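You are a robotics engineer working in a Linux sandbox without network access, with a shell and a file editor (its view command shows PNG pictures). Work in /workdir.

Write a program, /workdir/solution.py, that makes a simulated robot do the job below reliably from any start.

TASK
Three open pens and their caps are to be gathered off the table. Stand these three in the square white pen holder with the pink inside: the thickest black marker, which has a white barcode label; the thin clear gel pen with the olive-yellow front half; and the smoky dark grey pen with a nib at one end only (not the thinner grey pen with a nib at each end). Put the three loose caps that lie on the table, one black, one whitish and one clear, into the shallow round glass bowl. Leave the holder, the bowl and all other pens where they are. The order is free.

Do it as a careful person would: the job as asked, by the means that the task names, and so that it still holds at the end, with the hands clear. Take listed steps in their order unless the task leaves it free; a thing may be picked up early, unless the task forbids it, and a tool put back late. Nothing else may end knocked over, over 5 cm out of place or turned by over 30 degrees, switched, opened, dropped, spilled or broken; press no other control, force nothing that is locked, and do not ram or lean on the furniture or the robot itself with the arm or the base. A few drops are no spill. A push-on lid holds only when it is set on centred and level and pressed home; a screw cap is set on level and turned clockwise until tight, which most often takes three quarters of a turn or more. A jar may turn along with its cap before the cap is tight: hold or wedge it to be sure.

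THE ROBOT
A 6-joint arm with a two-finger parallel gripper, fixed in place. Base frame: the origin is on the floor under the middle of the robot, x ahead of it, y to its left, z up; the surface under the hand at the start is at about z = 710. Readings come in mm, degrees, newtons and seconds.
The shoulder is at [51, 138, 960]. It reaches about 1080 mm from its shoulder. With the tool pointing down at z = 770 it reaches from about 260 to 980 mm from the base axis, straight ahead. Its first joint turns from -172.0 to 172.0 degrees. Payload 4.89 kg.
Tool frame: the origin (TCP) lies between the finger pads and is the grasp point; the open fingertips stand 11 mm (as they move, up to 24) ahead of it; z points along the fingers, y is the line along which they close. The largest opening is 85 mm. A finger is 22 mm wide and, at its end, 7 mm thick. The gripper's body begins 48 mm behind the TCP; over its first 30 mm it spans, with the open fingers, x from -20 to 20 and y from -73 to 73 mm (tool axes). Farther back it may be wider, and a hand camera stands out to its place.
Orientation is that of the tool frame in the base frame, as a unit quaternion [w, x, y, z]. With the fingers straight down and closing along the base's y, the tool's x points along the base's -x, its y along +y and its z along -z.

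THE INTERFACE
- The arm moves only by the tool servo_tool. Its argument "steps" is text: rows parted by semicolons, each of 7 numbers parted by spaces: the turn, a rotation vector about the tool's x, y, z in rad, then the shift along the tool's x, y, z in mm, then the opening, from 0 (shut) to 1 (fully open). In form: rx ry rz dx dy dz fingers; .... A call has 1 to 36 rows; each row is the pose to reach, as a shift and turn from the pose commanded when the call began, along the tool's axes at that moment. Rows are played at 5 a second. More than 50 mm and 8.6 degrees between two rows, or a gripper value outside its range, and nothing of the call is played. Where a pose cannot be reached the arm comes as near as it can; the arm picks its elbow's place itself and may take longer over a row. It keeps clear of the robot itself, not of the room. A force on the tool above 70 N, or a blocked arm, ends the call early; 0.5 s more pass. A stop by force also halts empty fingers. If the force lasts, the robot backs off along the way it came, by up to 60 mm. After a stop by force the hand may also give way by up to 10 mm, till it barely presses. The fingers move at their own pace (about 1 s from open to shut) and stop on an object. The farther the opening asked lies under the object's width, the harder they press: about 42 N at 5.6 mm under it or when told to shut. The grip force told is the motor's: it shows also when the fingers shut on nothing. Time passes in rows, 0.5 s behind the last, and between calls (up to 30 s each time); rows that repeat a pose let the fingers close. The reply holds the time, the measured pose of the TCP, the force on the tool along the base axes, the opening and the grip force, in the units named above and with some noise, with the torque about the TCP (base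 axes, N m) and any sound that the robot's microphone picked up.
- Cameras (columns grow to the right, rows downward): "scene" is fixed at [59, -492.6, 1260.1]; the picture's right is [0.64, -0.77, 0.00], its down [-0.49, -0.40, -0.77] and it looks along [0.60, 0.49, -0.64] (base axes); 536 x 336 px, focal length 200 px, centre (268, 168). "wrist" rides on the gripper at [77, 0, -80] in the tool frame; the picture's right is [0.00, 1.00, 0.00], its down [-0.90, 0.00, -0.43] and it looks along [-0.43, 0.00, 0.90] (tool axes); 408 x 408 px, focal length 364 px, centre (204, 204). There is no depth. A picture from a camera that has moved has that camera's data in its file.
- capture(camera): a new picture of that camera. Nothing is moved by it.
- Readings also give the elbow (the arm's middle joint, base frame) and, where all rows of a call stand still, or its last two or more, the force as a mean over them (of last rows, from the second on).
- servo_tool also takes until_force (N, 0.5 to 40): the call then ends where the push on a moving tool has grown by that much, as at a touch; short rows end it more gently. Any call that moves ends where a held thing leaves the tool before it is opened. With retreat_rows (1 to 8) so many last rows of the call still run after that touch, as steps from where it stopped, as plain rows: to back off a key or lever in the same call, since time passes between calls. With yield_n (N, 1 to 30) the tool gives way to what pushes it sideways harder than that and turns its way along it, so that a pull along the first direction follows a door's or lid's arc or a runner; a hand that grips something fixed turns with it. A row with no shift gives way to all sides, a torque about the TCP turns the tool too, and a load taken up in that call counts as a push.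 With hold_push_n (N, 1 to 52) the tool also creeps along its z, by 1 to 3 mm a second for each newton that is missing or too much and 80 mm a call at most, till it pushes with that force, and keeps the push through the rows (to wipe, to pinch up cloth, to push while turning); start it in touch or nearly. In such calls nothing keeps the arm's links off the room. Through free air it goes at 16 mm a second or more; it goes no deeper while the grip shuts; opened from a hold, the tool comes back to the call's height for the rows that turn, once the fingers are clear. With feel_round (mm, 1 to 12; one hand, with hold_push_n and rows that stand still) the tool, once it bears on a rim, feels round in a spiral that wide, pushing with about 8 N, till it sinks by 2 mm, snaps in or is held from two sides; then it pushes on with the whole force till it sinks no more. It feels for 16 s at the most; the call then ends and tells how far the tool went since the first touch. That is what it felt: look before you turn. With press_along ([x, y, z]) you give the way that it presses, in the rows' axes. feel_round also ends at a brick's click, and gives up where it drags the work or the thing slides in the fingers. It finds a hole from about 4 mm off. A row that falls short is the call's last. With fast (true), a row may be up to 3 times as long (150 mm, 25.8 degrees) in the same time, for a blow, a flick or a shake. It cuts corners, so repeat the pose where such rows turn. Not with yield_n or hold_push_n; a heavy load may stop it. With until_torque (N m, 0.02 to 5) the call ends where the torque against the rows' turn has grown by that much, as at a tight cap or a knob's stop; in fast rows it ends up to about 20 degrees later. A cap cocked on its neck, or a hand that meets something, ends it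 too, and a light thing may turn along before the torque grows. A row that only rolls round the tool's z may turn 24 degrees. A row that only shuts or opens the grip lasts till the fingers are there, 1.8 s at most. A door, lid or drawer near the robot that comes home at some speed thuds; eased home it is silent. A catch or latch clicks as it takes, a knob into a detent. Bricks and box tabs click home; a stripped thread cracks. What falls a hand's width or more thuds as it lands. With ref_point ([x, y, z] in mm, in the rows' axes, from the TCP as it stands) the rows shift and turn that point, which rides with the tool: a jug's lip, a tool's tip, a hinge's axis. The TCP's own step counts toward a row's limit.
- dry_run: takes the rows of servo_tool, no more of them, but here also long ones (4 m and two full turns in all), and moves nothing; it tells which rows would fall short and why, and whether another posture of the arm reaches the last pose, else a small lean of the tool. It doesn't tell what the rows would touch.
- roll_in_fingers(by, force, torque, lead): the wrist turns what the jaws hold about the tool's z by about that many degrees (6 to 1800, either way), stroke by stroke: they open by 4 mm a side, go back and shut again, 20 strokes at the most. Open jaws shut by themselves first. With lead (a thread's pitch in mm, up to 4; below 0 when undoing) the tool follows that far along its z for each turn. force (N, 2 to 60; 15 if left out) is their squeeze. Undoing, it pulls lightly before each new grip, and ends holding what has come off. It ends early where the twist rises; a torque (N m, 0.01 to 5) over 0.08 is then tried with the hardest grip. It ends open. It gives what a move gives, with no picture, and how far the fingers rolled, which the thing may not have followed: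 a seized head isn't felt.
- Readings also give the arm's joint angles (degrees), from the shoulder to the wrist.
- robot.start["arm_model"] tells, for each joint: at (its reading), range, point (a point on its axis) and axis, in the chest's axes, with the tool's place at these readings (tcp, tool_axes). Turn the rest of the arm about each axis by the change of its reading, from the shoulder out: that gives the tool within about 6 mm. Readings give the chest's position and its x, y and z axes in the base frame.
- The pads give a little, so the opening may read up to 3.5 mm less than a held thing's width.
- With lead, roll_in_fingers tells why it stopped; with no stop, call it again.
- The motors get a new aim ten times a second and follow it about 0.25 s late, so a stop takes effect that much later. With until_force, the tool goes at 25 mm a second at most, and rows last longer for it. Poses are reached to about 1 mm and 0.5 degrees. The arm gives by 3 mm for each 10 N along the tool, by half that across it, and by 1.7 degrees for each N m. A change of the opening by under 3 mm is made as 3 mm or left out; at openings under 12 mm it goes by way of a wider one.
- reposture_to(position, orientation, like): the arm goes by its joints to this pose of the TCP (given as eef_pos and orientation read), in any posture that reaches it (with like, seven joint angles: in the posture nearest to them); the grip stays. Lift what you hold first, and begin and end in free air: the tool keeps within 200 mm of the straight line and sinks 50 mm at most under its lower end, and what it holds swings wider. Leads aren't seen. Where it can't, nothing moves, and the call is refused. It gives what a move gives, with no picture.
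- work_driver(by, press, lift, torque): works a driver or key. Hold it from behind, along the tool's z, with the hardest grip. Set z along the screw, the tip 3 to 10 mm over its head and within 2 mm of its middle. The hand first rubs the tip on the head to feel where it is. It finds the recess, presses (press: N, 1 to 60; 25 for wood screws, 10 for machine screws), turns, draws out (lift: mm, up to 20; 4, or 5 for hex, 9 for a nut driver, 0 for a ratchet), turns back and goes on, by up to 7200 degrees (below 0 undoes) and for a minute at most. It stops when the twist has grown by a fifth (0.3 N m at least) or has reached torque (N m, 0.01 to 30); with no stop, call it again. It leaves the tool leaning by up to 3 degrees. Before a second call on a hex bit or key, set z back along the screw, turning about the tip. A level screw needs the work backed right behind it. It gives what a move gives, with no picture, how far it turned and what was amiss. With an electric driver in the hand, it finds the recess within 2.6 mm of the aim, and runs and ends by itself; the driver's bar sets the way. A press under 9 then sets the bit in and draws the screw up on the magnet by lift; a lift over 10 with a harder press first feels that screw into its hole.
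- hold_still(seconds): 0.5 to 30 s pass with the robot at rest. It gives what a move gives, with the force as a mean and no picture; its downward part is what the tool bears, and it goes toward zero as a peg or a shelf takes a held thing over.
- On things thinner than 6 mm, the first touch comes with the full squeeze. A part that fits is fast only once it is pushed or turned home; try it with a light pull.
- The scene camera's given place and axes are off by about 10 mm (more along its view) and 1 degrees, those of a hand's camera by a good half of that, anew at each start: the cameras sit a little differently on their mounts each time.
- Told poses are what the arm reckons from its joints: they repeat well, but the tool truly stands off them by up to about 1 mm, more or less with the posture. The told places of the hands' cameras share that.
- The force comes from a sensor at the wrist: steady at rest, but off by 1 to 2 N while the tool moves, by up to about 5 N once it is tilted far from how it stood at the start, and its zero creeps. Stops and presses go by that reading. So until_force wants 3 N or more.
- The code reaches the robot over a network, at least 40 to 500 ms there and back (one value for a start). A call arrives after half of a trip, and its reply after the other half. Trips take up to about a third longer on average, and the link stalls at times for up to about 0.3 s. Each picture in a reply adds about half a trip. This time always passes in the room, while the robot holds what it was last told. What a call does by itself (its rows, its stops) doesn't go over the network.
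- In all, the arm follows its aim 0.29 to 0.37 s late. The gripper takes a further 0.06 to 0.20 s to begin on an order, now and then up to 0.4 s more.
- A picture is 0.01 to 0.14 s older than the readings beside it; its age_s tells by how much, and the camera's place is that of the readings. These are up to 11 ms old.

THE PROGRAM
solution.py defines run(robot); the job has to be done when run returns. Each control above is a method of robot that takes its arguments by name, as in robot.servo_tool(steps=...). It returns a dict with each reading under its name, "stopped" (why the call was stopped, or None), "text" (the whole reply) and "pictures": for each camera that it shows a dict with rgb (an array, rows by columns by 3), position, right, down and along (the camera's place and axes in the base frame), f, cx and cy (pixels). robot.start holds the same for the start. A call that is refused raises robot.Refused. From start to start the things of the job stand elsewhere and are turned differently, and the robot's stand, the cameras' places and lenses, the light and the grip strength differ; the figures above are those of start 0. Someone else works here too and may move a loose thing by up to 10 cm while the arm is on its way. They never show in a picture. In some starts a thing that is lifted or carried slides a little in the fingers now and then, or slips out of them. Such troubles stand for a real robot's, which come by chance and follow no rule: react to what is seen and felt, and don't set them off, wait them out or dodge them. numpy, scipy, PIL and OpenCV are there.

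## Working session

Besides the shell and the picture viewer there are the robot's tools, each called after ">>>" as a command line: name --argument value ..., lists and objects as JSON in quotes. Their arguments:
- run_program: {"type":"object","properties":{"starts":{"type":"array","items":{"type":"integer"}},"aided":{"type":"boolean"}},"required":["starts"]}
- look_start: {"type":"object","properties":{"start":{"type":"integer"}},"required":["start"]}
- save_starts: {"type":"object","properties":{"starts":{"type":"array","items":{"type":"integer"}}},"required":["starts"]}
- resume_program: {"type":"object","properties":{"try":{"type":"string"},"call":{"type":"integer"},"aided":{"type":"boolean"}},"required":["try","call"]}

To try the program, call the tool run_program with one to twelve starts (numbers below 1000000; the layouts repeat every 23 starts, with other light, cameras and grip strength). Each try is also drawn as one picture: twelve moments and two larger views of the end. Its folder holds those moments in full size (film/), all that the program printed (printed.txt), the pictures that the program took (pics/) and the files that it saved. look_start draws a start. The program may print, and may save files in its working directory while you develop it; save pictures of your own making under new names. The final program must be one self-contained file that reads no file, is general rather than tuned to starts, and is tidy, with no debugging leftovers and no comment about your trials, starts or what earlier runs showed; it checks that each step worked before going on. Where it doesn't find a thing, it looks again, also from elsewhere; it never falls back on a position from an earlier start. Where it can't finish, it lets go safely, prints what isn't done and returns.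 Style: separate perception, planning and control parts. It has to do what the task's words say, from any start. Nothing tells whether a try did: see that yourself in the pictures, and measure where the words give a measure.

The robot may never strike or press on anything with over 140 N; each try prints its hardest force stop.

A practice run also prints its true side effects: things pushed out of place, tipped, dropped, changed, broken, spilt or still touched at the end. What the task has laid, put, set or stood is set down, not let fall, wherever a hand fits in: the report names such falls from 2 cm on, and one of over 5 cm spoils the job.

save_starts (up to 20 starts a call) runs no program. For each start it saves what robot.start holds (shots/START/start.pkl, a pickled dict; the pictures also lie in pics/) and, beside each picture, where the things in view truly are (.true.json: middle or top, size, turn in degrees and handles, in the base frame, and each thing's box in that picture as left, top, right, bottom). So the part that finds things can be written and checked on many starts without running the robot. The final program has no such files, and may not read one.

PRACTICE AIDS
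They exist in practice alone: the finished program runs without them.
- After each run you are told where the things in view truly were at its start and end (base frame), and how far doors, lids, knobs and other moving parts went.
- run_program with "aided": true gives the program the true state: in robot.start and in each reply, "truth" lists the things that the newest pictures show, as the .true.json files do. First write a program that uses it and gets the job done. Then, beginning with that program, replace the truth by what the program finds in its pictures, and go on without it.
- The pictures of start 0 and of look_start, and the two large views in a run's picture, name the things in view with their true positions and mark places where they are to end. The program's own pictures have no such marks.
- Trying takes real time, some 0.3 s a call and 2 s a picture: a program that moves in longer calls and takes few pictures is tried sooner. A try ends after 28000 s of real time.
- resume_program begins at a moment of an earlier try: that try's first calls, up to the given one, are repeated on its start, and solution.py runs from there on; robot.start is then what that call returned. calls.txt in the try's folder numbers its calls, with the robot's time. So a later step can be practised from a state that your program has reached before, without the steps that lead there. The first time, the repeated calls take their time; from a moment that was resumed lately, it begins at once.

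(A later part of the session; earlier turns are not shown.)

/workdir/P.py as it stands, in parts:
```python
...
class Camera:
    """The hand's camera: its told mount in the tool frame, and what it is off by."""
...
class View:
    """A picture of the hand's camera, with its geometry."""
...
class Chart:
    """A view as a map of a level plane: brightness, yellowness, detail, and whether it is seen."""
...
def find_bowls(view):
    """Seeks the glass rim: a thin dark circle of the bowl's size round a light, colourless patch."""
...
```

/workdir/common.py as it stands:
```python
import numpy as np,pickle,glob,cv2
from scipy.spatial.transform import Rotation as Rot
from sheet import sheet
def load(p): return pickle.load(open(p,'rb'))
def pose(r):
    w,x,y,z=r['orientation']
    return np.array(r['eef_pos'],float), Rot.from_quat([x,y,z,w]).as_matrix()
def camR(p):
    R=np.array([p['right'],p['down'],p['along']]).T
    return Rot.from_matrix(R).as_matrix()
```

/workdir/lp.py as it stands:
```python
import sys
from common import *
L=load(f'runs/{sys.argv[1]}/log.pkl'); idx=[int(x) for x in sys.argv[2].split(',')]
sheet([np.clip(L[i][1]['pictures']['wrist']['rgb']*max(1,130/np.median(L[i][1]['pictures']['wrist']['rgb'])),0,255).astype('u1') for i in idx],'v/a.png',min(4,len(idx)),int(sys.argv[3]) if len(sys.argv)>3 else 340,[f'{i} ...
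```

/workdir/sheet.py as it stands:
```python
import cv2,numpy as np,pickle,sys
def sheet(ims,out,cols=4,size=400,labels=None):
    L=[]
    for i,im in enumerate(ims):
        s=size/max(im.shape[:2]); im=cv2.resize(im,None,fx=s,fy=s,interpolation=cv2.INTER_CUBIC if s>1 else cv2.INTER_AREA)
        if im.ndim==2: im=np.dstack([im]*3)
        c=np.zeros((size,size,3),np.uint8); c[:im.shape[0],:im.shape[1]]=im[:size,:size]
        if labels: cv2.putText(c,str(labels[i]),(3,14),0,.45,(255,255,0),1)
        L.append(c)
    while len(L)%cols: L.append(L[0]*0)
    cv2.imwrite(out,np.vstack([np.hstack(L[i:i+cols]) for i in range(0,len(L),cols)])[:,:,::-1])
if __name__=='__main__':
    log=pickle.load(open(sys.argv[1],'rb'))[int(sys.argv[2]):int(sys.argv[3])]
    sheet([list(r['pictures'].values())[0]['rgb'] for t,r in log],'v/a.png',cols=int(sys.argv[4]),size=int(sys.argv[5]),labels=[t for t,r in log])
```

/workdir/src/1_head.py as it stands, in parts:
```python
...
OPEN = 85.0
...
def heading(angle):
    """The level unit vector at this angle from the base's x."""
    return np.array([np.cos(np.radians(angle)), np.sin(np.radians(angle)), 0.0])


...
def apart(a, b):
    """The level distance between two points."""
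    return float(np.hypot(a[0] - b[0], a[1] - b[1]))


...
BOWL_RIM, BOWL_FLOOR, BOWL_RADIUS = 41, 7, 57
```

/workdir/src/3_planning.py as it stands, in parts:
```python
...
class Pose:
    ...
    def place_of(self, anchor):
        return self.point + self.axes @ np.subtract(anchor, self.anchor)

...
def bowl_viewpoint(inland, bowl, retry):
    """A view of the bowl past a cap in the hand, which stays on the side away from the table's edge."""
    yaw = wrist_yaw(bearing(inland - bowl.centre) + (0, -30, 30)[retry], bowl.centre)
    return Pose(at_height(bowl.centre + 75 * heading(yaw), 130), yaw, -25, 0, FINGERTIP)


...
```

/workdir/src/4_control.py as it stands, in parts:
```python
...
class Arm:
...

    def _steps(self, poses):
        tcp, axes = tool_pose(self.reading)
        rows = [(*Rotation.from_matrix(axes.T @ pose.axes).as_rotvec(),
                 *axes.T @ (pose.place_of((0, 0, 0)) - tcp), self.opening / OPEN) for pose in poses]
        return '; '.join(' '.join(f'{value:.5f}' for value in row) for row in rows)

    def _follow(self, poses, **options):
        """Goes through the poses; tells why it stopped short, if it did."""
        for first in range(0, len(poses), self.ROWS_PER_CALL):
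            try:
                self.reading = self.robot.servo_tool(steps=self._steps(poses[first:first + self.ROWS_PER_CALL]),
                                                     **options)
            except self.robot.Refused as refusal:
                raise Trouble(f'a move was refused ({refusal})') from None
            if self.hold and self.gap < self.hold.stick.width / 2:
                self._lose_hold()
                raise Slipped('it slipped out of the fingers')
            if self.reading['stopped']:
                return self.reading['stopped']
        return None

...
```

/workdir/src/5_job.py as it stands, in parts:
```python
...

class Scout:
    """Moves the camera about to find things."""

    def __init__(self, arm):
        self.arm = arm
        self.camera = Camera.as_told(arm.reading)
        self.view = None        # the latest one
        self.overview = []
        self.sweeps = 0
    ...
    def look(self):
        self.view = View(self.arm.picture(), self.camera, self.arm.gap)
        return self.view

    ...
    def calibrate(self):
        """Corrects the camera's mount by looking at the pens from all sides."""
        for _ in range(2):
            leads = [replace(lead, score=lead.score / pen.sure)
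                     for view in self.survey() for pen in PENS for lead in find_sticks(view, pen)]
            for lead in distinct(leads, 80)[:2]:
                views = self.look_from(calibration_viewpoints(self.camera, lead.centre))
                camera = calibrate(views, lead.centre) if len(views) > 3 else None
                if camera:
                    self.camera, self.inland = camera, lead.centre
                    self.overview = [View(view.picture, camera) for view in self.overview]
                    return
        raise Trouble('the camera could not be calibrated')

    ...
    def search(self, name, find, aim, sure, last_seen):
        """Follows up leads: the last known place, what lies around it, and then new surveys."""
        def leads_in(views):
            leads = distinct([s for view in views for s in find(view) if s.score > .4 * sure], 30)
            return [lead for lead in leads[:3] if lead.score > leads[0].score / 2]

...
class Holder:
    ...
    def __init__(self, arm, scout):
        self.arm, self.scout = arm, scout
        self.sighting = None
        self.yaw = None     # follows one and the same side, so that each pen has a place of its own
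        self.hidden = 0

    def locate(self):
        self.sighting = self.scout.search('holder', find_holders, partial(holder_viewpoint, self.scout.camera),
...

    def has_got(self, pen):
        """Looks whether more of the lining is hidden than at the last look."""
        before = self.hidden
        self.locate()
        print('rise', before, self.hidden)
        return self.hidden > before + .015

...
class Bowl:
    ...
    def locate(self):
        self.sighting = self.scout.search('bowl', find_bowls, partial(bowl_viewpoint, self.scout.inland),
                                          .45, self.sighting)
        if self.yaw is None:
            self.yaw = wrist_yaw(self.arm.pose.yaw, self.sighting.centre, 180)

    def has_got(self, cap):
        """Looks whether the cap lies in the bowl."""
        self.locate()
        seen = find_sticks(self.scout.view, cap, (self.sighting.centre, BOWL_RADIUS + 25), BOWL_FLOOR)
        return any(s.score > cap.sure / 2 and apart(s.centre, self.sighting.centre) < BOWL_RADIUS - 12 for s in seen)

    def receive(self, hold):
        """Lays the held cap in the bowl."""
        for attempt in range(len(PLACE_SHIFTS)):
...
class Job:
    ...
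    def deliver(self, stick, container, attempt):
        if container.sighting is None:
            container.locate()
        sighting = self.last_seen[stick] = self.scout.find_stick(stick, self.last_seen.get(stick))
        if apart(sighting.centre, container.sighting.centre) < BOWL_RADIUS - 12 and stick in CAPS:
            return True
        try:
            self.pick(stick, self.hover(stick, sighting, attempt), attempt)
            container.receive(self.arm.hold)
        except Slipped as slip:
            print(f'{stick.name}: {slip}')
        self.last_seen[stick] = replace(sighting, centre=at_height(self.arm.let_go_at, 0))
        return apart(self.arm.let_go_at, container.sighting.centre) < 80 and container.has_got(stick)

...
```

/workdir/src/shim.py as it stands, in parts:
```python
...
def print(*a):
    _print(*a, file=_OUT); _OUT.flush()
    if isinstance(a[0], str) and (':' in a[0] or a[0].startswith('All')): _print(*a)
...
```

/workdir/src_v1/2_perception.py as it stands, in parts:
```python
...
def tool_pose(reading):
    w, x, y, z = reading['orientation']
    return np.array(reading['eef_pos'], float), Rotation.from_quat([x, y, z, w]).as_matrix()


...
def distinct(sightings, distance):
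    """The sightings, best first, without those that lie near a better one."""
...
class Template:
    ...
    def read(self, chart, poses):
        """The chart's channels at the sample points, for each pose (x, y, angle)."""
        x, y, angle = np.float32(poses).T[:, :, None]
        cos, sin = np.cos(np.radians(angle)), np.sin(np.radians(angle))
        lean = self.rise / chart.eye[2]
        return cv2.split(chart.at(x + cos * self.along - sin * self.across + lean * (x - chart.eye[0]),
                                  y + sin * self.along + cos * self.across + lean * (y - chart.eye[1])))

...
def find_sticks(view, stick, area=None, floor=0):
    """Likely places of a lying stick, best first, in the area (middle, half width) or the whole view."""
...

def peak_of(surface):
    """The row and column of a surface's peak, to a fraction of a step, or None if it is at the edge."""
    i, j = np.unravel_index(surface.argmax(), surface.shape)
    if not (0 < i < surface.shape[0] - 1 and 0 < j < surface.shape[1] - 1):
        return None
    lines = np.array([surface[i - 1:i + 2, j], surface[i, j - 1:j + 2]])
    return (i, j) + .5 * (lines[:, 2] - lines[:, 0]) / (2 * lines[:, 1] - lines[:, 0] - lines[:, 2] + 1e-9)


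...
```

```bash
cd /workdir && grep -v "travel/\|^ *find_[a-z]* .*\[\]$" runs/008_start0/dev.txt | sed 's/gather.deliver.//; s/look_from.look.picture//' | cut -c1-170 | sed -n '1,12p;45,230p'
```

```text
1 dry every row is in reach
   truth thick black marker ([582.0, -97.0, 718.0], -97.0, 90)
   truth pen holder ([857.0, -121.0, 761.0], 6.0, 0)
   truth thick marker cap ([592.0, -388.0, 717.0], -125.0, 91)
   truth frosted glass bowl ([262.0, -325.0, 730.0], 160.0, 0)
   truth grey rollerball pen ([584.0, -35.0, 715.0], -92.0, 90)
   truth rollerball cap ([554.0, -392.0, 715.0], 12.0, 90)
   truth olive gel pen ([583.0, -71.0, 714.0], -94.0, 90)
3 calibrate/survey/ PIC 0
6 calibrate/survey/ PIC 1
9 calibrate/survey/ PIC 2
   truth olive gel pen cap ([700.0, -436.0, 714.0], 81.0, 90)
    find_sticks olive gel pen [([706.0, 290.3], 81.1, 0.19), ([700.7, 99.8], 276.0, 0.18)]
31 calibrate/ PIC 9
36 calibrate/ PIC 10
40 calibrate/ PIC 11
43 calibrate/ PIC 12
47 calibrate/ PIC 13
52 calibrate/ PIC 14
    calibrated [-2.1   2.51  5.48 -0.28  0.14 -0.1 ]
    find_holders  [([858.1, -121.2], 6.1, 0.99)]
    find_holders  [([857.0, -121.2], 5.5, 0.99)]
53 dry would fall short: row 7 (row 7: joint 6 at its end (1 is at the shoulder); short by 23.0 mm and 156.0 degrees; another posture of the arm reaches the 
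54 dry would fall short: row 7 (row 7: joint 6 at its end (1 is at the shoulder); short by 26.0 mm and 155.0 degrees; another posture of the arm reaches the 
55 dry would fall short: row 8 (row 8: joint 6 at its end (1 is at the shoulder); short by 26.0 mm and 152.0 degrees; another posture of the arm reaches the 
56 dry would fall short: row 8 (row 8: joint 6 at its end (1 is at the shoulder); short by 29.0 mm and 149.0 degrees; another posture of the arm reaches the 
61 locate/search/all_leads/ PIC 15
64 locate/search/all_leads/ PIC 16
    find_holders  [([856.9, -121.5], 6.0, 0.99)]
    find_holders  [([857.3, -121.2], 6.1, 0.99)]
67 locate/search/close_in/ PIC 17
    find_holders  [([857.0, -121.3], 6.1, 0.98)]
    find_sticks black marker [([773.4, 459.7], 318.2, 0.02), ([754.5, 476.1], 65.6, 0.01)]
    find_sticks black marker [([581.6, -97.3], 352.8, 0.68), ([600.1, -155.1], 348.6, 0.2)]
    find_sticks black marker [([595.5, -162.4], 167.0, 0.19), ([571.8, -316.3], 0.4, 0.15)]
    find_sticks black marker [([103.4, -293.1], 23.4, 0.03), ([170.1, -258.7], 212.8, 0.03)]
    find_sticks black marker [([530.1, -775.6], 176.3, 0.03), ([516.6, -784.5], 175.9, 0.02)]
    find_sticks black marker [([974.4, -772.7], 354.7, 0.12), ([962.0, -772.2], 175.6, 0.08)]
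    find_sticks black marker [([575.5, -412.3], 37.9, 0.05), ([583.0, -312.1], 354.6, 0.04)]
    find_sticks black marker [([1061.9, 179.8], 89.5, 0.02), ([1064.9, -135.4], 272.8, 0.02)]
    find_sticks black marker [([1064.6, 208.1], 100.7, 0.01), ([1069.9, 219.8], 106.8, 0.01)]
68 dry would fall short: row 7 (row 7: joint 6 at its end (1 is at the shoulder); short by 4.0 mm and 22.0 degrees; another posture of the arm reaches the la
69 dry would fall short: row 7 (row 7: joint 6 at its end (1 is at the shoulder); short by 4.0 mm and 20.0 degrees; another posture of the arm reaches the la
70 dry would fall short: row 7 (row 7: joint 6 at its end (1 is at the shoulder); short by 5.0 mm and 19.0 degrees; another posture of the arm reaches the la
71 dry would fall short: row 8 (row 8: joint 6 at its end (1 is at the shoulder); short by 4.0 mm and 17.0 degrees; another posture of the arm reaches the la
74 find_stick/search/all_leads/ PIC 18
77 find_stick/search/all_leads/ PIC 19
    find_sticks black marker [([581.3, -97.2], 352.4, 0.64), ([602.8, -154.6], 349.4, 0.31)]
    find_sticks black marker [([581.4, -97.2], 352.8, 0.66), ([596.5, -160.8], 351.2, 0.16)]
80 find_stick/search/close_in/ PIC 20
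    find_sticks black marker [([581.7, -97.5], 352.6, 0.52), ([602.0, -155.2], 171.9, 0.16)]
83 hover/look/picture PIC 21
    find_sticks black marker [([582.0, -97.3], 352.9, 0.66), ([609.2, -155.8], 173.0, 0.23)]
84 pick/move 130.4 [525.2, -90.2, 762.4] 19.9 [1.1, 0.4, 0.7] 156.0 
85 pick/feel 134.0 [525.0, -90.5, 736.9] 19.9 [1.3, -0.1, 1.1] 155.9 stopped in row 15: the force on the tool changed by as much as was asked; the commanded pose now lies
86 pick/move 135.5 [525.5, -89.8, 738.7] 20.3 [1.4, -0.6, 0.7] 156.1 
87 pick/grip/set_fingers 137.0 [525.5, -89.8, 738.8] 16.4 [1.3, 0.4, 1.1] 156.7 
88 pick/move 139.5 [524.9, -90.0, 791.5] 16.4 [0.8, 0.4, 0.0] 155.9 
   truth thick black marker ([582.0, -97.0, 771.0], -97.0, 90)
89 dry would fall short: row 7 (row 7: joint 6 at its end (1 is at the shoulder); short by 19.0 mm and 155.0 degrees; another posture of the arm reaches the 
90 dry would fall short: row 8 (row 8: joint 6 at its end (1 is at the shoulder); short by 19.0 mm and 154.0 degrees; another posture of the arm reaches the 
91 dry would fall short: row 8 (row 8: joint 6 at its end (1 is at the shoulder); short by 20.0 mm and 152.0 degrees; another posture of the arm reaches the 
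92 dry would fall short: row 8 (row 8: joint 6 at its end (1 is at the shoulder); short by 22.0 mm and 150.0 degrees; another posture of the arm reaches the 
   truth thick black marker ([581.0, -96.0, 875.0], -97.0, 90)
   truth thick black marker ([779.0, -42.0, 987.0], 81.0, 110)
   truth thick black marker ([780.0, -40.0, 988.0], 82.0, 110)
97 receive/locate/search/all_leads/ PIC 22
   truth thick black marker ([760.0, -179.0, 987.0], 82.0, 110)
100 receive/locate/search/all_leads/ PIC 23
    find_holders  [([857.0, -121.3], 6.1, 0.99)]
    find_holders  [([857.2, -121.2], 6.4, 0.99)]
   truth thick black marker ([799.0, -189.0, 895.0], 96.0, 115)
103 receive/locate/search/close_in/ PIC 24
    find_holders  [([857.2, -121.4], 5.7, 0.99)]
104 receive/move 161.8 [864.8, -113.3, 980.1] 16.4 [1.6, 0.6, 0.3] -18.6 
   truth thick black marker ([875.0, -112.0, 919.0], 95.0, 170)
105 receive/feel 167.7 [863.9, -112.6, 885.1] 16.4 [2.1, 0.4, 1.1] -19.0 
   truth thick black marker ([874.0, -111.0, 824.0], 96.0, 170)
106 receive/surrounds_pen/look/picture PIC 25
dipped 0.16503021148036257
107 receive/feel 174.1 [857.2, -97.8, 838.0] 16.4 [1.6, 0.4, 0.9] -21.4 
   truth thick black marker ([871.0, -103.0, 778.0], 95.0, 170)
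108 receive/release/set_fingers 175.4 [857.2, -97.8, 838.0] 21.3 [1.6, 0.3, 1.2] -21.4 
   truth thick black marker ([873.0, -102.0, 775.0], 97.0, 169)
109 receive/move 178.5 [819.5, -99.1, 871.0] 21.3 [2.9, 0.6, 0.5] -22.4 
110 receive/rise/move 180.0 [819.4, -98.6, 908.2] 21.3 [2.6, -0.4, 0.2] -22.4 
113 has_got/locate/search/close_in/ PIC 26
    find_holders  [([856.6, -121.5], 6.2, 0.93)]
rise 0.0 0.1652227722772277
    find_sticks smoky grey pen [([583.3, -33.8], 357.3, 0.76)]
    find_sticks smoky grey pen [([584.2, -34.4], 357.9, 0.8)]
    find_sticks smoky grey pen [([603.5, -160.7], 172.9, 0.06), ([567.9, -150.0], 160.4, 0.05)]
    find_sticks smoky grey pen [([97.2, -287.3], 12.3, 0.03), ([155.3, -260.5], 225.9, 0.03)]
    find_sticks smoky grey pen [([543.4, -782.2], 355.7, 0.05), ([523.9, -780.7], 176.1, 0.05)]
    find_sticks smoky grey pen [([734.9, -849.5], 282.2, 0.36), ([730.1, -826.0], 102.1, 0.23)]
    find_sticks smoky grey pen [([1060.4, -217.8], 267.0, 0.13), ([1060.3, -340.1], 93.1, 0.07)]
    find_sticks smoky grey pen [([1060.0, -129.6], 92.0, 0.12), ([1060.2, -72.0], 268.5, 0.11)]
    find_sticks smoky grey pen [([1060.3, 261.2], 91.1, 0.07), ([1060.3, 246.0], 92.2, 0.05)]
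114 dry would fall short: row 7 (row 7: joint 6 at its end (1 is at the shoulder); short by 3.0 mm and 20.0 degrees; another posture of the arm reaches the la
115 dry would fall short: row 7 (row 7: joint 6 at its end (1 is at the shoulder); short by 4.0 mm and 18.0 degrees; another posture of the arm reaches the la
116 dry would fall short: row 7 (row 7: joint 6 at its end (1 is at the shoulder); short by 3.0 mm and 17.0 degrees; another posture of the arm reaches the la
117 dry would fall short: row 7 (row 7: joint 6 at its end (1 is at the shoulder); short by 4.0 mm and 16.0 degrees; another posture of the arm reaches the la
120 find_stick/search/all_leads/ PIC 27
123 find_stick/search/all_leads/ PIC 28
    find_sticks smoky grey pen [([584.1, -34.4], 358.2, 0.76)]
    find_sticks smoky grey pen [([584.4, -34.8], 357.9, 0.82)]
126 find_stick/search/close_in/ PIC 29
    find_sticks smoky grey pen [([585.3, -32.5], 355.0, 0.36)]
129 hover/look/picture PIC 30
    find_sticks smoky grey pen [([584.9, -35.0], 357.7, 0.69)]
130 pick/move 210.5 [530.2, -32.4, 762.3] 14.7 [1.1, 0.1, 0.3] 158.8 
131 pick/feel 214.3 [530.7, -32.9, 737.1] 14.7 [1.3, -0.2, 0.8] 158.8 stopped in row 16: the force on the tool changed by as much as was asked; the commanded pose now lie
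132 pick/move 215.8 [530.8, -32.9, 737.9] 14.7 [0.9, -0.7, 0.1] 158.2 
133 pick/grip/set_fingers 217.3 [530.8, -32.9, 737.9] 10.5 [0.4, -0.6, 0.2] 158.2 
   truth grey rollerball pen ([584.0, -35.0, 715.0], -93.0, 90)
134 pick/move 220.1 [530.4, -33.4, 791.4] 10.5 [1.5, 0.2, 0.6] 158.1 
   truth grey rollerball pen ([584.0, -35.0, 769.0], -93.0, 90)
135 dry would fall short: row 7 (row 7: joint 6 at its end (1 is at the shoulder); short by 22.0 mm and 156.0 degrees; another posture of the arm reaches the 
136 dry would fall short: row 8 (row 8: joint 6 at its end (1 is at the shoulder); short by 23.0 mm and 154.0 degrees; another posture of the arm reaches the 
137 dry would fall short: row 8 (row 8: joint 6 at its end (1 is at the shoulder); short by 25.0 mm and 152.0 degrees; another posture of the arm reaches the 
138 dry would fall short: row 8 (row 8: joint 6 at its end (1 is at the shoulder); short by 26.0 mm and 149.0 degrees; another posture of the arm reaches the 
   truth grey rollerball pen ([584.0, -35.0, 875.0], -92.0, 90)
   truth grey rollerball pen ([784.0, -42.0, 985.0], 81.0, 109)
   truth grey rollerball pen ([784.0, -40.0, 987.0], 82.0, 110)
143 receive/locate/search/all_leads/ PIC 31
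   truth grey rollerball pen ([765.0, -179.0, 987.0], 82.0, 110)
146 receive/locate/search/all_leads/ PIC 32
    find_holders  [([857.1, -121.9], 5.8, 0.94)]
    find_holders  [([857.1, -121.4], 6.0, 0.94)]
   truth grey rollerball pen ([802.0, -189.0, 894.0], 96.0, 115)
149 receive/locate/search/close_in/ PIC 33
    find_holders  [([856.7, -121.3], 6.2, 0.94)]
150 receive/move 241.7 [864.9, -130.9, 974.3] 10.5 [3.3, 0.7, 0.8] -20.3 
   truth grey rollerball pen ([877.0, -129.0, 917.0], 96.0, 170)
151 receive/feel 247.3 [865.3, -130.1, 879.4] 10.5 [2.3, 0.8, 0.9] -20.2 
   truth grey rollerball pen ([878.0, -128.0, 822.0], 96.0, 170)
152 receive/surrounds_pen/look/picture PIC 34
dipped 0.36692506459948315
153 receive/feel 253.4 [860.3, -145.7, 837.8] 10.5 [2.7, 1.3, 1.3] -15.4 
   truth grey rollerball pen ([875.0, -137.0, 781.0], 96.0, 170)
154 receive/release/set_fingers 254.7 [860.3, -145.7, 837.8] 15.0 [2.9, 1.3, 0.9] -15.4 
   truth grey rollerball pen ([879.0, -138.0, 772.0], 93.0, 169)
155 receive/move 257.8 [822.5, -152.2, 871.5] 15.0 [1.7, 0.6, -0.4] -17.2 
156 receive/rise/move 259.3 [822.6, -152.0, 908.2] 15.0 [2.3, 1.2, 0.9] -17.2 
159 has_got/locate/search/close_in/ PIC 35
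    find_holders  [([857.3, -121.1], 6.1, 0.91)]
rise 0.1652227722772277 0.22291021671826627
    find_sticks olive gel pen [([471.2, 220.3], 81.2, 0.42), ([480.9, 279.2], 260.0, 0.4)]
    find_sticks olive gel pen [([582.4, -71.2], 356.0, 0.88), ([640.5, -75.3], 175.5, 0.72)]
    find_sticks olive gel pen [([537.5, -125.7], -3.7, 0.17), ([532.3, -258.6], 220.8, 0.11)]
    find_sticks olive gel pen [([155.8, -309.4], 87.7, 0.08), ([468.7, -763.6], 253.9, 0.05)]
    find_sticks olive gel pen [([435.9, -1119.1], 343.5, 0.18), ([436.4, -1098.3], 272.9, 0.17)]
    find_sticks olive gel pen [([740.5, -439.7], 176.3, 0.07), ([680.7, -436.0], 356.9, 0.07)]
    find_sticks olive gel pen [([816.7, -101.5], 278.6, 0.37), ([866.4, -59.7], 2.9, 0.37)]
    find_sticks olive gel pen [([915.2, -117.5], 277.4, 0.37), ([896.6, -112.8], 296.7, 0.29)]
    find_sticks olive gel pen [([712.2, 292.8], 81.3, 0.19), ([707.2, 101.9], 276.1, 0.18)]
160 dry would fall short: row 7 (row 7: joint 6 at its end (1 is at the shoulder); short by 4.0 mm and 22.0 degrees; another posture of the arm reaches the la
161 dry would fall short: row 7 (row 7: joint 6 at its end (1 is at the shoulder); short by 4.0 mm and 20.0 degrees; another posture of the arm reaches the la
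162 dry would fall short: row 7 (row 7: joint 6 at its end (1 is at the shoulder); short by 5.0 mm and 19.0 degrees; another posture of the arm reaches the la
163 dry would fall short: row 7 (row 7: joint 6 at its end (1 is at the shoulder); short by 4.0 mm and 17.0 degrees; another posture of the arm reaches the la
166 find_stick/search/all_leads/ PIC 36
169 find_stick/search/all_leads/ PIC 37
    find_sticks olive gel pen [([581.8, -71.1], 356.4, 0.91), ([640.9, -75.1], 175.6, 0.74)]
    find_sticks olive gel pen [([582.4, -71.5], 356.1, 0.93), ([641.3, -75.5], 176.1, 0.75)]
172 find_stick/search/close_in/ PIC 38
    find_sticks olive gel pen [([583.2, -71.4], 355.8, 0.82), ([641.6, -75.6], 175.7, 0.6)]
175 hover/look/picture PIC 39
    find_sticks olive gel pen [([583.0, -71.2], 356.1, 0.89), ([641.6, -75.6], 175.4, 0.32)]
176 pick/move 288.6 [523.9, -67.1, 762.8] 12.9 [1.3, -0.2, -0.4] 155.4 
177 pick/feel 292.4 [523.2, -67.2, 737.1] 12.9 [0.8, 0.4, 1.2] 155.3 stopped in row 16: the force on the tool changed by as much as was asked; the commanded pose now lies
178 pick/move 293.9 [524.2, -66.7, 738.1] 12.9 [0.8, 0.4, -0.6] 155.4 
179 pick/grip/set_fingers 295.8 [524.2, -66.7, 738.1] 8.0 [0.6, 0.4, -0.5] 155.4 
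180 pick/move 298.3 [524.3, -67.7, 791.2] 8.0 [0.8, 0.2, -0.3] 155.3 
   truth olive gel pen ([583.0, -72.0, 767.0], -94.0, 90)
181 dry would fall short: row 7 (row 7: joint 6 at its end (1 is at the shoulder); short by 20.0 mm and 156.0 degrees; another posture of the arm reaches the 
182 dry would fall short: row 8 (row 8: joint 6 at its end (1 is at the shoulder); short by 21.0 mm and 154.0 degrees; another posture of the arm reaches the 
183 dry would fall short: row 8 (row 8: joint 6 at its end (1 is at the shoulder); short by 22.0 mm and 152.0 degrees; another posture of the arm reaches the 
184 dry would fall short: row 8 (row 8: joint 6 at its end (1 is at the shoulder); short by 24.0 mm and 150.0 degrees; another posture of the arm reaches the 
   truth olive gel pen ([583.0, -71.0, 875.0], -94.0, 90)
   truth olive gel pen ([780.0, -40.0, 983.0], 81.0, 109)
   truth olive gel pen ([780.0, -39.0, 984.0], 82.0, 110)
189 receive/locate/search/all_leads/ PIC 40
   truth olive gel pen ([761.0, -178.0, 983.0], 82.0, 110)
192 receive/locate/search/all_leads/ PIC 41
    find_holders  [([856.8, -121.6], 6.4, 0.92)]
    find_holders  [([857.2, -121.3], 6.2, 0.92)]
   truth olive gel pen ([799.0, -189.0, 891.0], 96.0, 115)
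195 receive/locate/search/close_in/ PIC 42
    find_holders  [([856.7, -121.2], 6.2, 0.91)]
196 receive/move 320.3 [847.3, -122.5, 987.6] 8.0 [2.1, 1.0, 2.0] -20.5 
   truth olive gel pen ([860.0, -121.0, 925.0], 97.0, 170)
197 receive/feel 325.9 [846.7, -121.9, 893.3] 8.0 [1.5, 0.5, 1.3] -20.2 
   truth olive gel pen ([860.0, -120.0, 830.0], 97.0, 170)
198 receive/surrounds_pen/look/picture PIC 43
dipped 0.4306796116504854
199 receive/feel 334.0 [807.1, -126.1, 838.3] 8.0 [2.6, 1.1, 2.3] -11.9 
   truth olive gel pen ([839.0, -122.0, 783.0], 96.0, 172)
200 receive/feel 335.4 [806.2, -127.2, 836.7] 8.0 [2.9, 0.2, 2.3] -11.9 stopped in row 4: the force on the tool changed by as much as was asked; the commanded pose now li
```

```bash
cd /workdir && grep -v "travel/\|^ *find_[a-z]* .*\[\]$\| dry " runs/008_start0/dev.txt | sed 's/gather.deliver.//; s/look_from.look.picture//' | cut -c1-130 | awk '/^200 /{f=1} f' | head -150
```

```text
200 receive/feel 335.4 [806.2, -127.2, 836.7] 8.0 [2.9, 0.2, 2.3] -11.9 stopped in row 4: the force on the tool changed by as much
   truth olive gel pen ([838.0, -123.0, 781.0], 97.0, 171)
201 receive/release/set_fingers 336.7 [806.2, -127.2, 836.7] 12.9 [2.3, 0.3, 1.8] -11.9 
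   truth olive gel pen ([835.0, -123.0, 781.0], 97.0, 169)
202 receive/move 339.8 [763.6, -132.0, 859.1] 12.9 [2.0, 0.2, 2.5] -13.3 
203 receive/rise/move 341.3 [763.5, -131.8, 901.3] 12.9 [2.5, 1.4, 1.8] -13.3 
206 has_got/locate/search/close_in/ PIC 44
    find_holders  [([857.1, -121.1], 6.1, 0.87)]
rise 0.22291021671826627 0.3163138231631383
    find_bowls  [([830.0, -128.3], 0.0, 0.29), ([590.0, -89.3], 0.0, 0.26)]
    find_bowls  [([262.7, -322.9], 0.0, 0.87), ([547.7, -306.4], 0.0, 0.29)]
    find_bowls  [([261.9, -325.4], 0.0, 0.85)]
    find_bowls  [([472.1, -1018.2], 0.0, 0.31), ([524.6, -1021.2], 0.0, 0.27)]
210 locate/search/close_in/ PIC 45
    find_bowls  [([262.8, -323.8], 0.0, 0.77)]
    find_sticks black cap [([538.3, -82.9], 155.0, 0.02), ([545.0, -28.0], 180.6, 0.02)]
    find_sticks black cap [([551.7, -110.3], -2.9, 0.2), ([561.3, -309.3], 179.5, 0.15)]
    find_sticks black cap [([591.1, -387.6], 145.0, 0.64), ([606.0, -314.1], 174.6, 0.13)]
    find_sticks black cap [([140.8, -275.6], 26.2, 0.05), ([152.4, -260.7], 268.0, 0.03)]
    find_sticks black cap [([593.0, -389.1], 324.3, 0.66), ([925.9, -780.8], 90.0, 0.37)]
    find_sticks black cap [([594.0, -385.5], 323.3, 0.49), ([612.9, -315.1], 1.3, 0.25)]
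    find_sticks black cap [([660.1, -113.5], -4.2, 0.02), ([667.0, -134.1], 65.8, 0.01)]
    find_sticks black cap [([1059.2, 253.0], 272.5, 0.01), ([1059.2, 236.2], 92.3, 0.01)]
214 find_stick/search/close_in/ PIC 46
    find_sticks black cap [([591.1, -387.1], 324.9, 0.67), ([608.4, -318.4], 185.4, 0.09)]
216 hover/look/picture PIC 47
    find_sticks black cap [([591.4, -387.8], 143.4, 0.48), ([607.5, -318.4], 179.6, 0.09)]
217 pick/move 367.3 [590.9, -387.2, 760.2] 23.4 [0.3, 0.6, 0.1] -11.4 
218 pick/feel 371.2 [591.4, -388.0, 734.5] 23.4 [0.1, 0.5, 0.6] -11.2 stopped in row 16: the force on the tool changed by as much 
219 pick/move 372.7 [591.5, -388.1, 735.6] 23.4 [-0.1, 0.1, 0.4] -11.2 
220 pick/grip/set_fingers 374.2 [591.5, -388.2, 735.6] 17.1 [-0.3, -0.1, 0.0] -11.2 
   truth thick marker cap ([592.0, -388.0, 717.0], -127.0, 91)
221 pick/move 376.6 [591.4, -387.2, 788.5] 17.1 [0.7, 1.0, 0.3] -11.1 
   truth thick marker cap ([592.0, -387.0, 770.0], -127.0, 92)
   truth thick marker cap ([592.0, -387.0, 881.0], -127.0, 92)
   truth thick marker cap ([320.0, -270.0, 881.0], -48.0, 67)
   truth thick marker cap ([320.0, -271.0, 845.0], -48.0, 67)
226 receive/locate/search/close_in/ PIC 48
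    find_bowls  [([261.7, -325.1], 0.0, 0.79)]
227 receive/move 393.5 [270.5, -303.1, 790.5] 17.1 [-0.3, 0.0, -0.4] 57.3 
   truth thick marker cap ([270.0, -303.0, 773.0], 135.0, 91)
228 receive/move 395.2 [268.3, -303.7, 789.2] 17.1 [0.5, 0.3, 0.2] 60.5 
   truth thick marker cap ([268.0, -304.0, 771.0], 132.0, 91)
229 receive/feel 400.9 [268.5, -303.5, 743.3] 17.1 [0.5, -0.1, 0.2] 60.5 stopped in row 25: the force on the tool changed by as mu
   truth thick marker cap ([268.0, -304.0, 725.0], 132.0, 91)
touch 7.701051374026179
230 receive/release/set_fingers 402.1 [268.6, -303.5, 743.3] 22.4 [0.0, 0.8, 0.6] 60.9 
   truth thick marker cap ([268.0, -303.0, 725.0], 132.0, 91)
231 receive/rise/move 405.2 [268.7, -303.7, 804.0] 22.4 [0.4, 0.2, 0.4] 60.9 
239 has_got/locate/search/all_leads/ PIC 49
242 has_got/locate/search/all_leads/ PIC 50
    find_bowls  [([262.3, -322.1], 0.0, 0.86)]
    find_bowls  [([260.9, -323.8], 0.0, 0.82)]
246 has_got/locate/search/close_in/ PIC 51
    find_bowls  [([261.7, -325.0], 0.0, 0.75)]
    find_sticks black cap [([268.8, -303.9], 222.1, 0.68)]
    find_sticks whitish cap [([682.6, 335.4], 115.6, 0.33), ([648.6, 325.8], 180.6, 0.29)]
    find_sticks whitish cap [([820.8, -185.4], 118.0, 0.25), ([510.9, -204.2], 141.1, 0.23)]
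    find_sticks whitish cap [([553.5, -393.2], 101.2, 0.58), ([541.6, -402.8], 151.5, 0.37)]
    find_sticks whitish cap [([185.2, -549.1], 340.8, 0.16), ([184.7, -533.1], 24.3, 0.15)]
    find_sticks whitish cap [([601.7, -952.3], 266.7, 0.39), ([510.0, -997.6], 355.0, 0.38)]
    find_sticks whitish cap [([748.5, -791.2], 98.6, 0.34), ([554.9, -391.1], 96.5, 0.32)]
    find_sticks whitish cap [([950.9, -458.1], 46.0, 0.2), ([841.3, -216.0], 313.6, 0.2)]
    find_sticks whitish cap [([855.4, -102.0], 8.4, 0.28), ([820.7, -184.8], 118.0, 0.22)]
    find_sticks whitish cap [([985.7, 566.8], 34.2, 0.16), ([1049.5, 489.0], 101.0, 0.16)]
250 find_stick/search/close_in/ PIC 52
    find_sticks whitish cap [([554.0, -392.5], 98.5, 0.49), ([572.6, -424.1], 323.2, 0.23)]
252 hover/look/picture PIC 53
    find_sticks whitish cap [([553.6, -392.4], 98.7, 0.51), ([567.7, -395.8], 55.8, 0.23)]
253 pick/move 437.2 [554.4, -399.1, 761.0] 20.6 [-1.0, 0.3, 0.6] 30.0 
254 pick/feel 440.9 [554.4, -398.5, 734.6] 20.6 [0.2, 0.7, 0.5] 30.2 stopped in row 16: the force on the tool changed by as much a
255 pick/move 442.4 [554.1, -397.5, 735.5] 20.6 [0.4, 0.3, 0.3] 30.0 
256 pick/grip/set_fingers 443.9 [554.1, -397.5, 735.7] 11.2 [-0.4, 0.4, 1.0] 30.0 
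   truth rollerball cap ([554.0, -392.0, 716.0], 9.0, 90)
257 pick/move 446.4 [555.1, -399.2, 788.9] 11.2 [0.4, 0.4, -0.3] 30.7 
   truth rollerball cap ([555.0, -393.0, 770.0], 9.0, 90)
   truth rollerball cap ([554.0, -393.0, 880.0], 9.0, 90)
   truth rollerball cap ([315.0, -276.0, 878.0], 162.0, 115)
   truth rollerball cap ([314.0, -275.0, 846.0], 162.0, 115)
262 receive/locate/search/close_in/ PIC 54
    find_bowls  [([261.7, -325.2], 0.0, 0.82)]
263 receive/move 465.0 [268.4, -338.0, 790.4] 11.2 [-1.0, 0.1, -0.1] 56.0 
   truth rollerball cap ([273.0, -334.0, 771.0], -43.0, 91)
264 receive/move 466.7 [267.6, -339.0, 789.4] 11.2 [1.0, 0.0, 0.5] 59.5 
   truth rollerball cap ([272.0, -335.0, 770.0], -47.0, 90)
265 receive/feel 472.4 [267.3, -339.5, 743.5] 11.2 [-0.3, 0.2, 1.1] 59.5 stopped in row 26: the force on the tool changed by as mu
   truth thick marker cap ([268.0, -303.0, 725.0], 131.0, 91)
   truth rollerball cap ([271.0, -336.0, 724.0], -47.0, 90)
touch 8.007288644638379
266 receive/release/set_fingers 473.7 [267.4, -339.5, 743.5] 16.4 [-0.4, 0.4, 0.3] 59.5 
   truth thick marker cap ([267.0, -302.0, 725.0], 126.0, 91)
   truth rollerball cap ([270.0, -334.0, 723.0], -48.0, 90)
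267 receive/rise/move 476.8 [267.1, -338.6, 803.7] 16.4 [-0.6, 0.3, 0.9] 59.4 
275 has_got/locate/search/all_leads/ PIC 55
278 has_got/locate/search/all_leads/ PIC 56
    find_bowls  [([261.3, -323.1], 0.0, 0.86), ([222.3, -249.6], 0.0, 0.26)]
    find_bowls  [([261.0, -323.6], 0.0, 0.81)]
282 has_got/locate/search/close_in/ PIC 57
    find_bowls  [([262.7, -324.0], 0.0, 0.81)]
    find_sticks whitish cap [([268.4, -334.2], 49.0, 0.26), ([292.3, -314.9], 34.4, 0.18)]
    find_sticks clear cap [([708.4, 502.2], 256.8, 0.23), ([528.7, -62.0], 175.2, 0.22)]
    find_sticks clear cap [([536.9, -67.2], 179.7, 0.29), ([848.7, -71.1], 161.7, 0.24)]
    find_sticks clear cap [([699.3, -437.6], 171.9, 0.79)]
    find_sticks clear cap [([143.4, -287.0], 221.8, 0.46), ([469.7, -776.2], 180.3, 0.31)]
    find_sticks clear cap [([478.1, -779.7], 177.0, 0.45), ([453.9, -799.5], 89.4, 0.23)]
    find_sticks clear cap [([699.9, -438.9], 172.2, 0.86), ([995.3, -737.4], 264.4, 0.51)]
    find_sticks clear cap [([700.2, -436.4], 172.2, 0.88), ([712.3, -433.2], 346.8, 0.31)]
    find_sticks clear cap [([893.4, -78.2], 330.1, 0.44), ([881.3, -70.1], 144.1, 0.39)]
    find_sticks clear cap [([1058.5, 541.0], 281.4, 0.14), ([1062.6, 528.5], 108.8, 0.14)]
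286 find_stick/search/close_in/ PIC 58
    find_sticks clear cap [([699.2, -437.9], 172.0, 0.8)]
288 hover/look/picture PIC 59
    find_sticks clear cap [([698.7, -437.9], 171.7, 0.76)]
289 pick/move 508.1 [698.5, -437.4, 760.8] 18.5 [-0.4, 1.6, -0.5] -36.1 
290 pick/feel 511.9 [698.3, -438.1, 734.7] 18.5 [0.2, 0.4, 1.0] -36.2 stopped in row 16: the force on the tool changed by as much 
291 pick/move 513.4 [699.6, -438.4, 735.5] 18.5 [-0.2, 0.4, 0.3] -36.1 
292 pick/grip/set_fingers 514.9 [699.5, -438.1, 736.6] 8.8 [-0.2, 1.1, 2.7] -36.1 
   truth olive gel pen cap ([700.0, -437.0, 715.0], 82.0, 90)
293 pick/move 517.4 [698.8, -438.0, 787.5] 8.8 [0.0, -0.3, -0.1] -36.1 
   truth olive gel pen cap ([699.0, -437.0, 765.0], 82.0, 90)
   truth olive gel pen cap ([698.0, -438.0, 878.0], 82.0, 90)
   truth olive gel pen cap ([319.0, -271.0, 875.0], 153.0, 115)
   truth olive gel pen cap ([318.0, -271.0, 842.0], 154.0, 115)
298 receive/locate/search/close_in/ PIC 60
    find_bowls  [([262.8, -324.7], 0.0, 0.76)]
299 receive/move 533.8 [239.7, -331.5, 790.9] 8.8 [-0.4, 0.4, 0.5] 52.3 
   truth olive gel pen cap ([240.0, -332.0, 769.0], -44.0, 90)
300 receive/move 535.5 [238.2, -332.6, 790.0] 8.8 [-1.0, 1.1, 0.8] 54.4 
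   truth olive gel pen cap ([238.0, -333.0, 768.0], -47.0, 90)
301 receive/feel 541.2 [238.3, -331.7, 744.6] 8.8 [0.5, 0.1, 0.7] 55.0 stopped in row 26: the force on the tool changed by as much
   truth olive gel pen cap ([238.0, -332.0, 723.0], -47.0, 90)
touch 9.103044981325183
302 receive/release/set_fingers 542.5 [238.3, -331.7, 744.6] 13.6 [0.3, 0.4, 0.7] 55.0 
   truth rollerball cap ([271.0, -335.0, 723.0], -47.0, 90)
   truth olive gel pen cap ([238.0, -332.0, 722.0], -47.0, 90)
303 receive/rise/move 545.4 [238.4, -331.2, 804.1] 13.6 [0.0, 0.3, 0.7] 55.0 
311 has_got/locate/search/all_leads/ PIC 61
314 has_got/locate/search/all_leads/ PIC 62
    find_bowls  [([261.5, -322.3], 0.0, 0.87), ([222.5, -248.8], 0.0, 0.27)]
    find_bowls  [([260.0, -323.3], 0.0, 0.8)]
318 has_got/locate/search/close_in/ PIC 63
    find_bowls  [([262.3, -325.4], 0.0, 0.75)]
    find_sticks clear cap [([228.4, -338.0], 34.4, 0.14), ([222.0, -282.9], 214.2, 0.1)]
322 find_stick/search/close_in/ PIC 64
    find_sticks clear cap [([231.3, -337.0], 221.0, 0.39), ([142.8, -290.0], 228.3, 0.35)]
326 find_stick/search/close_in/ PIC 65
    find_sticks clear cap [([227.0, -341.8], 220.9, 0.31), ([218.0, -295.6], 52.2, 0.11)]
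330 find_stick/search/close_in/ PIC 66
    find_sticks clear cap [([230.8, -336.2], 221.0, 0.4), ([145.3, -302.5], 316.2, 0.2)]
333 find_stick/search/all_leads/ PIC 67
```

```bash
cd /workdir && export OMP_NUM_THREADS=1 OPENBLAS_NUM_THREADS=1 && python3 lp.py 008_start0 29,25,34,43,44,48,51,57,60,63,64,66 320
```

```text
(no output)
```

View /workdir/v/a.png

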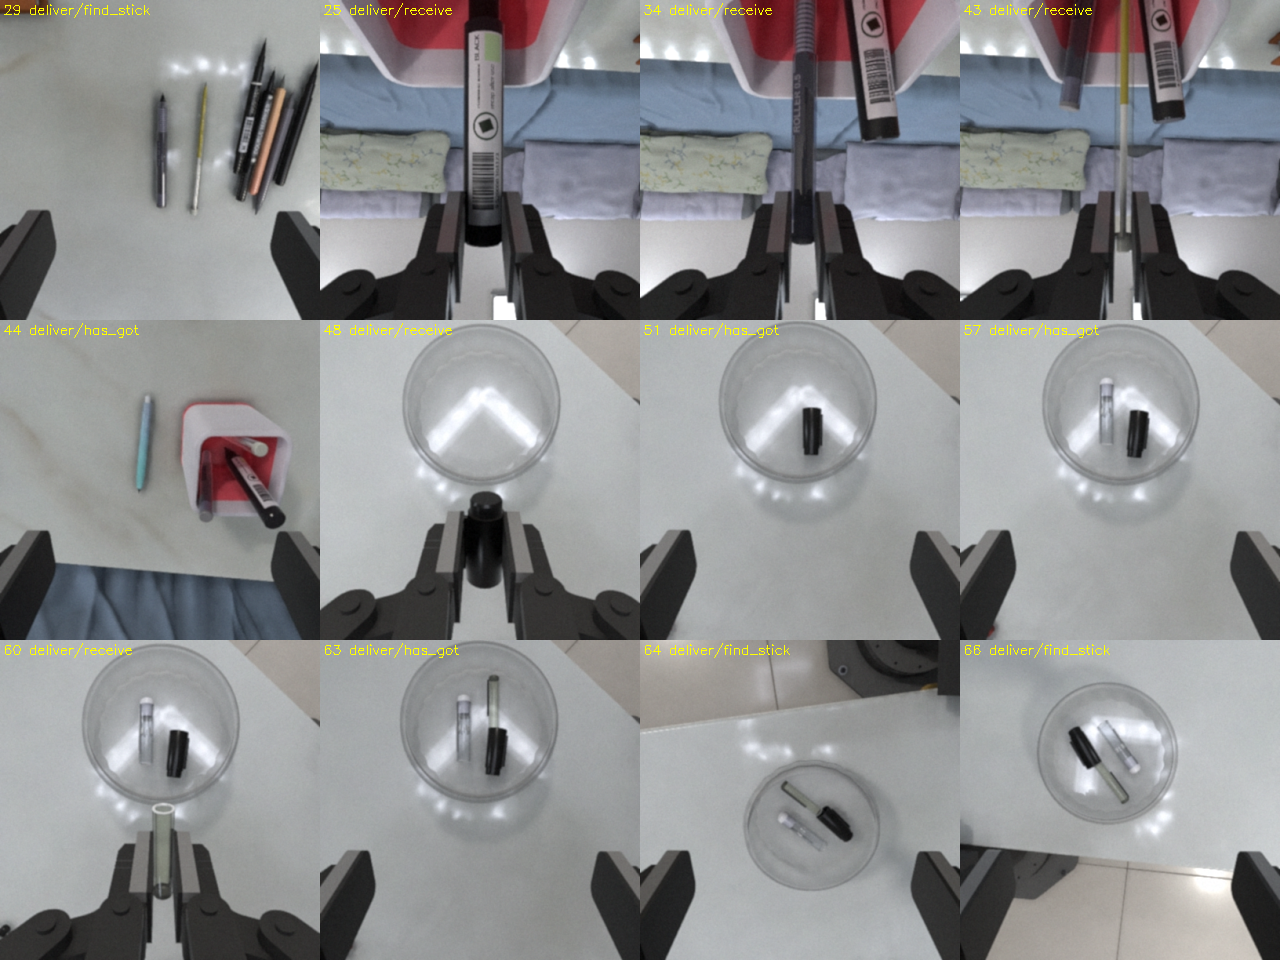

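```bash
cd /workdir && export OMP_NUM_THREADS=1 OPENBLAS_NUM_THREADS=1 && cat common.py && cat > t1.py <<'EOF'
from common import *
import P
run='runs/008_start0'
L=load(run+'/log.pkl'); cam=P.Camera(*load(run+'/cam.pkl'))
def V(i): return P.View(L[i][1]['pictures']['wrist'],cam,L[i][1]['last']['finger_gap'])
def floor(v):
    b=P.find_bowls(v)[0]
    c=P.Chart(v,b.centre,48,P.BOWL_FLOOR+5,1,.8)
    return c.image[...,0], c.seen&(np.hypot(*(c.points-b.centre).transpose(2,0,1)[:2])<48)
ims=[]
for i,j in ((48,51),(54,57),(60,63),(51,54),(57,60)):
    (a,ma),(b,mb)=floor(V(i)),floor(V(j))
    d=cv2.erode(a,np.ones((5,5)))-b
    print(i,j,[int(((d>t)&ma&mb).sum()) for t in (.05,.08,.12)])
    ims+=[np.dstack([np.uint8(np.clip(x*190,0,255))]*3) for x in (a,b,(d>.08)*ma*mb*1.)]
sheet(ims,'v/a.png',6,160,['']*len(ims))
EOF
python3 t1.py
```

```text
import numpy as np,pickle,glob,cv2
from scipy.spatial.transform import Rotation as Rot
from sheet import sheet
def load(p): return pickle.load(open(p,'rb'))
def pose(r):
    w,x,y,z=r['orientation']
    return np.array(r['eef_pos'],float), Rot.from_quat([x,y,z,w]).as_matrix()
def camR(p):
    R=np.array([p['right'],p['down'],p['along']]).T
    return Rot.from_matrix(R).as_matrix()
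48 51 [1156, 1044, 898]
54 57 [544, 440, 338]
60 63 [487, 420, 353]
51 54 [4, 1, 0]
57 60 [0, 0, 0]
```

```bash
cd /workdir && python3 - <<'EOF'
p='src/2_perception.py'; s=open(p).read()
s=s.replace('''def peak_of(''','''def bowl_floor(view, bowl):
    """The brightness over the bowl's floor, in steps of a millimetre."""
    reach = BOWL_RADIUS - 9
    chart = Chart(view, bowl.centre, reach, BOWL_FLOOR + 5, 1, .8)
    inside = np.linalg.norm((chart.points - bowl.centre)[..., :2], axis=2) < reach
    return np.where(inside, chart.image[..., 0], 1)


def newly_covered(before, after):
    """The area of the bowl's floor that has become darker, in square millimetres."""
    return int((cv2.erode(before, np.ones((5, 5))) - after > .08).sum())


def peak_of(''')
open(p,'w').write(s)

p='src/4_control.py'; s=open(p).read()
a=s.index('    def _steps'); b=s.index('    def _follow')
s=s[:a]+'''    def _steps(self, poses):
        """The poses as rows, whose rotation vectors run on without a jump at the half turn."""
        tcp, axes = tool_pose(self.reading)
        rows, turn = [], np.zeros(3)
        for pose in poses:
            last, turn = turn, Rotation.from_matrix(axes.T @ pose.axes).as_rotvec()
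            if np.linalg.norm(turn - last) > np.pi:
                turn *= 1 - 2 * np.pi / np.linalg.norm(turn)
            rows.append((*turn, *axes.T @ (pose.place_of((0, 0, 0)) - tcp), self.opening / OPEN))
        return '; '.join(' '.join(f'{value:.5f}' for value in row) for row in rows)

'''+s[b:]
open(p,'w').write(s)

p='src/5_job.py'; s=open(p).read()
s=s.replace('''            leads = distinct([s for view in views for s in find(view) if s.score > .4 * sure], 30)
''','''            leads = distinct([s for view in views for s in find(view) if s.score > .4 * sure and is_near(s)], 30)
''')
s=s.replace('''for lead in find_sticks(view, pen)]''','''for lead in find_sticks(view, pen)
                     if is_near(lead)]''')
s=s.replace('''class Scout:''','''def is_near(sighting):
    return 300 < apart(sighting.centre, (0, 0)) < 1090


class Scout:''')
s=s.replace('''        self.sighting = None
        self.yaw = None

    def locate''','''        self.sighting = None
        self.yaw = None
        self.floor = None

    def locate''')
s=s.replace('''self.sighting.centre, 180)

    def has_got(self, cap):
        """Looks whether the cap lies in the bowl."""
        self.locate()
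        seen = find_sticks(self.scout.view, cap, (self.sighting.centre, BOWL_RADIUS + 25), BOWL_FLOOR)
        return any(s.score > cap.sure / 2 and apart(s.centre, self.sighting.centre) < BOWL_RADIUS - 12 for s in seen)
''','''self.sighting.centre, 180)
        self.floor = bowl_floor(self.scout.view, self.sighting)

    def has_more(self):
        """Looks whether something has come into the bowl since the last look."""
        before = self.floor
        self.locate()
        print('covered', newly_covered(before, self.floor))
        return newly_covered(before, self.floor) > 100
''')
s=s.replace("def has_got(self, pen):","def has_more(self):").replace("container.has_got(stick)","container.has_more()")
open(p,'w').write(s)
p='src/3_planning.py'; s=open(p).read()
s=s.replace("bowl.centre + 75 * heading(yaw), 130)","bowl.centre + 72 * heading(yaw), 145)")
open(p,'w').write(s)
EOF
./build.sh
cat > rep.py <<'EOF'
import sys,re,glob
for pat in sys.argv[1:]:
  for d in sorted(glob.glob(f'runs/{pat}*')):
    T=open(d+'/dev.txt').read().splitlines(); out=[]; who=''
    for l in T:
        if ' PIC ' in l: who=l; n=l.split()[-1]
        elif l.startswith('    find_') and ('close_in' in who or 'hover' in who):
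            sc=re.findall(r', (-?[\d.]+)\)',l); nm=l.split('[')[0].split()
            tag={'find_holders':'H','find_bowls':'B'}.get(nm[0]) or (nm[1][0]+nm[-1][0])
            out.append(f"{tag}{'h' if 'hover' in who else ''}#{n}:"+'/'.join(x[1:] if x[0]=='0' else x for x in sc)); who=''
        elif re.match(r'(rise|dipped|touch|covered|again) ',l): w=l.split(); out.append(w[0]+'='+','.join(f'{float(x):.2f}' for x in w[1:]))
        elif ' dry would' in l: out.append('DRY')
        elif 'grip/set' in l: out.append('gap='+re.search(r'\] ([\d.]+) \[',l).group(1))
        elif re.match(r'[a-zA-Z]',l): out.append('\n  >> '+l[:150]+'\n')
    print(d,' '.join(out))
EOF
```

```text
(no output)
```

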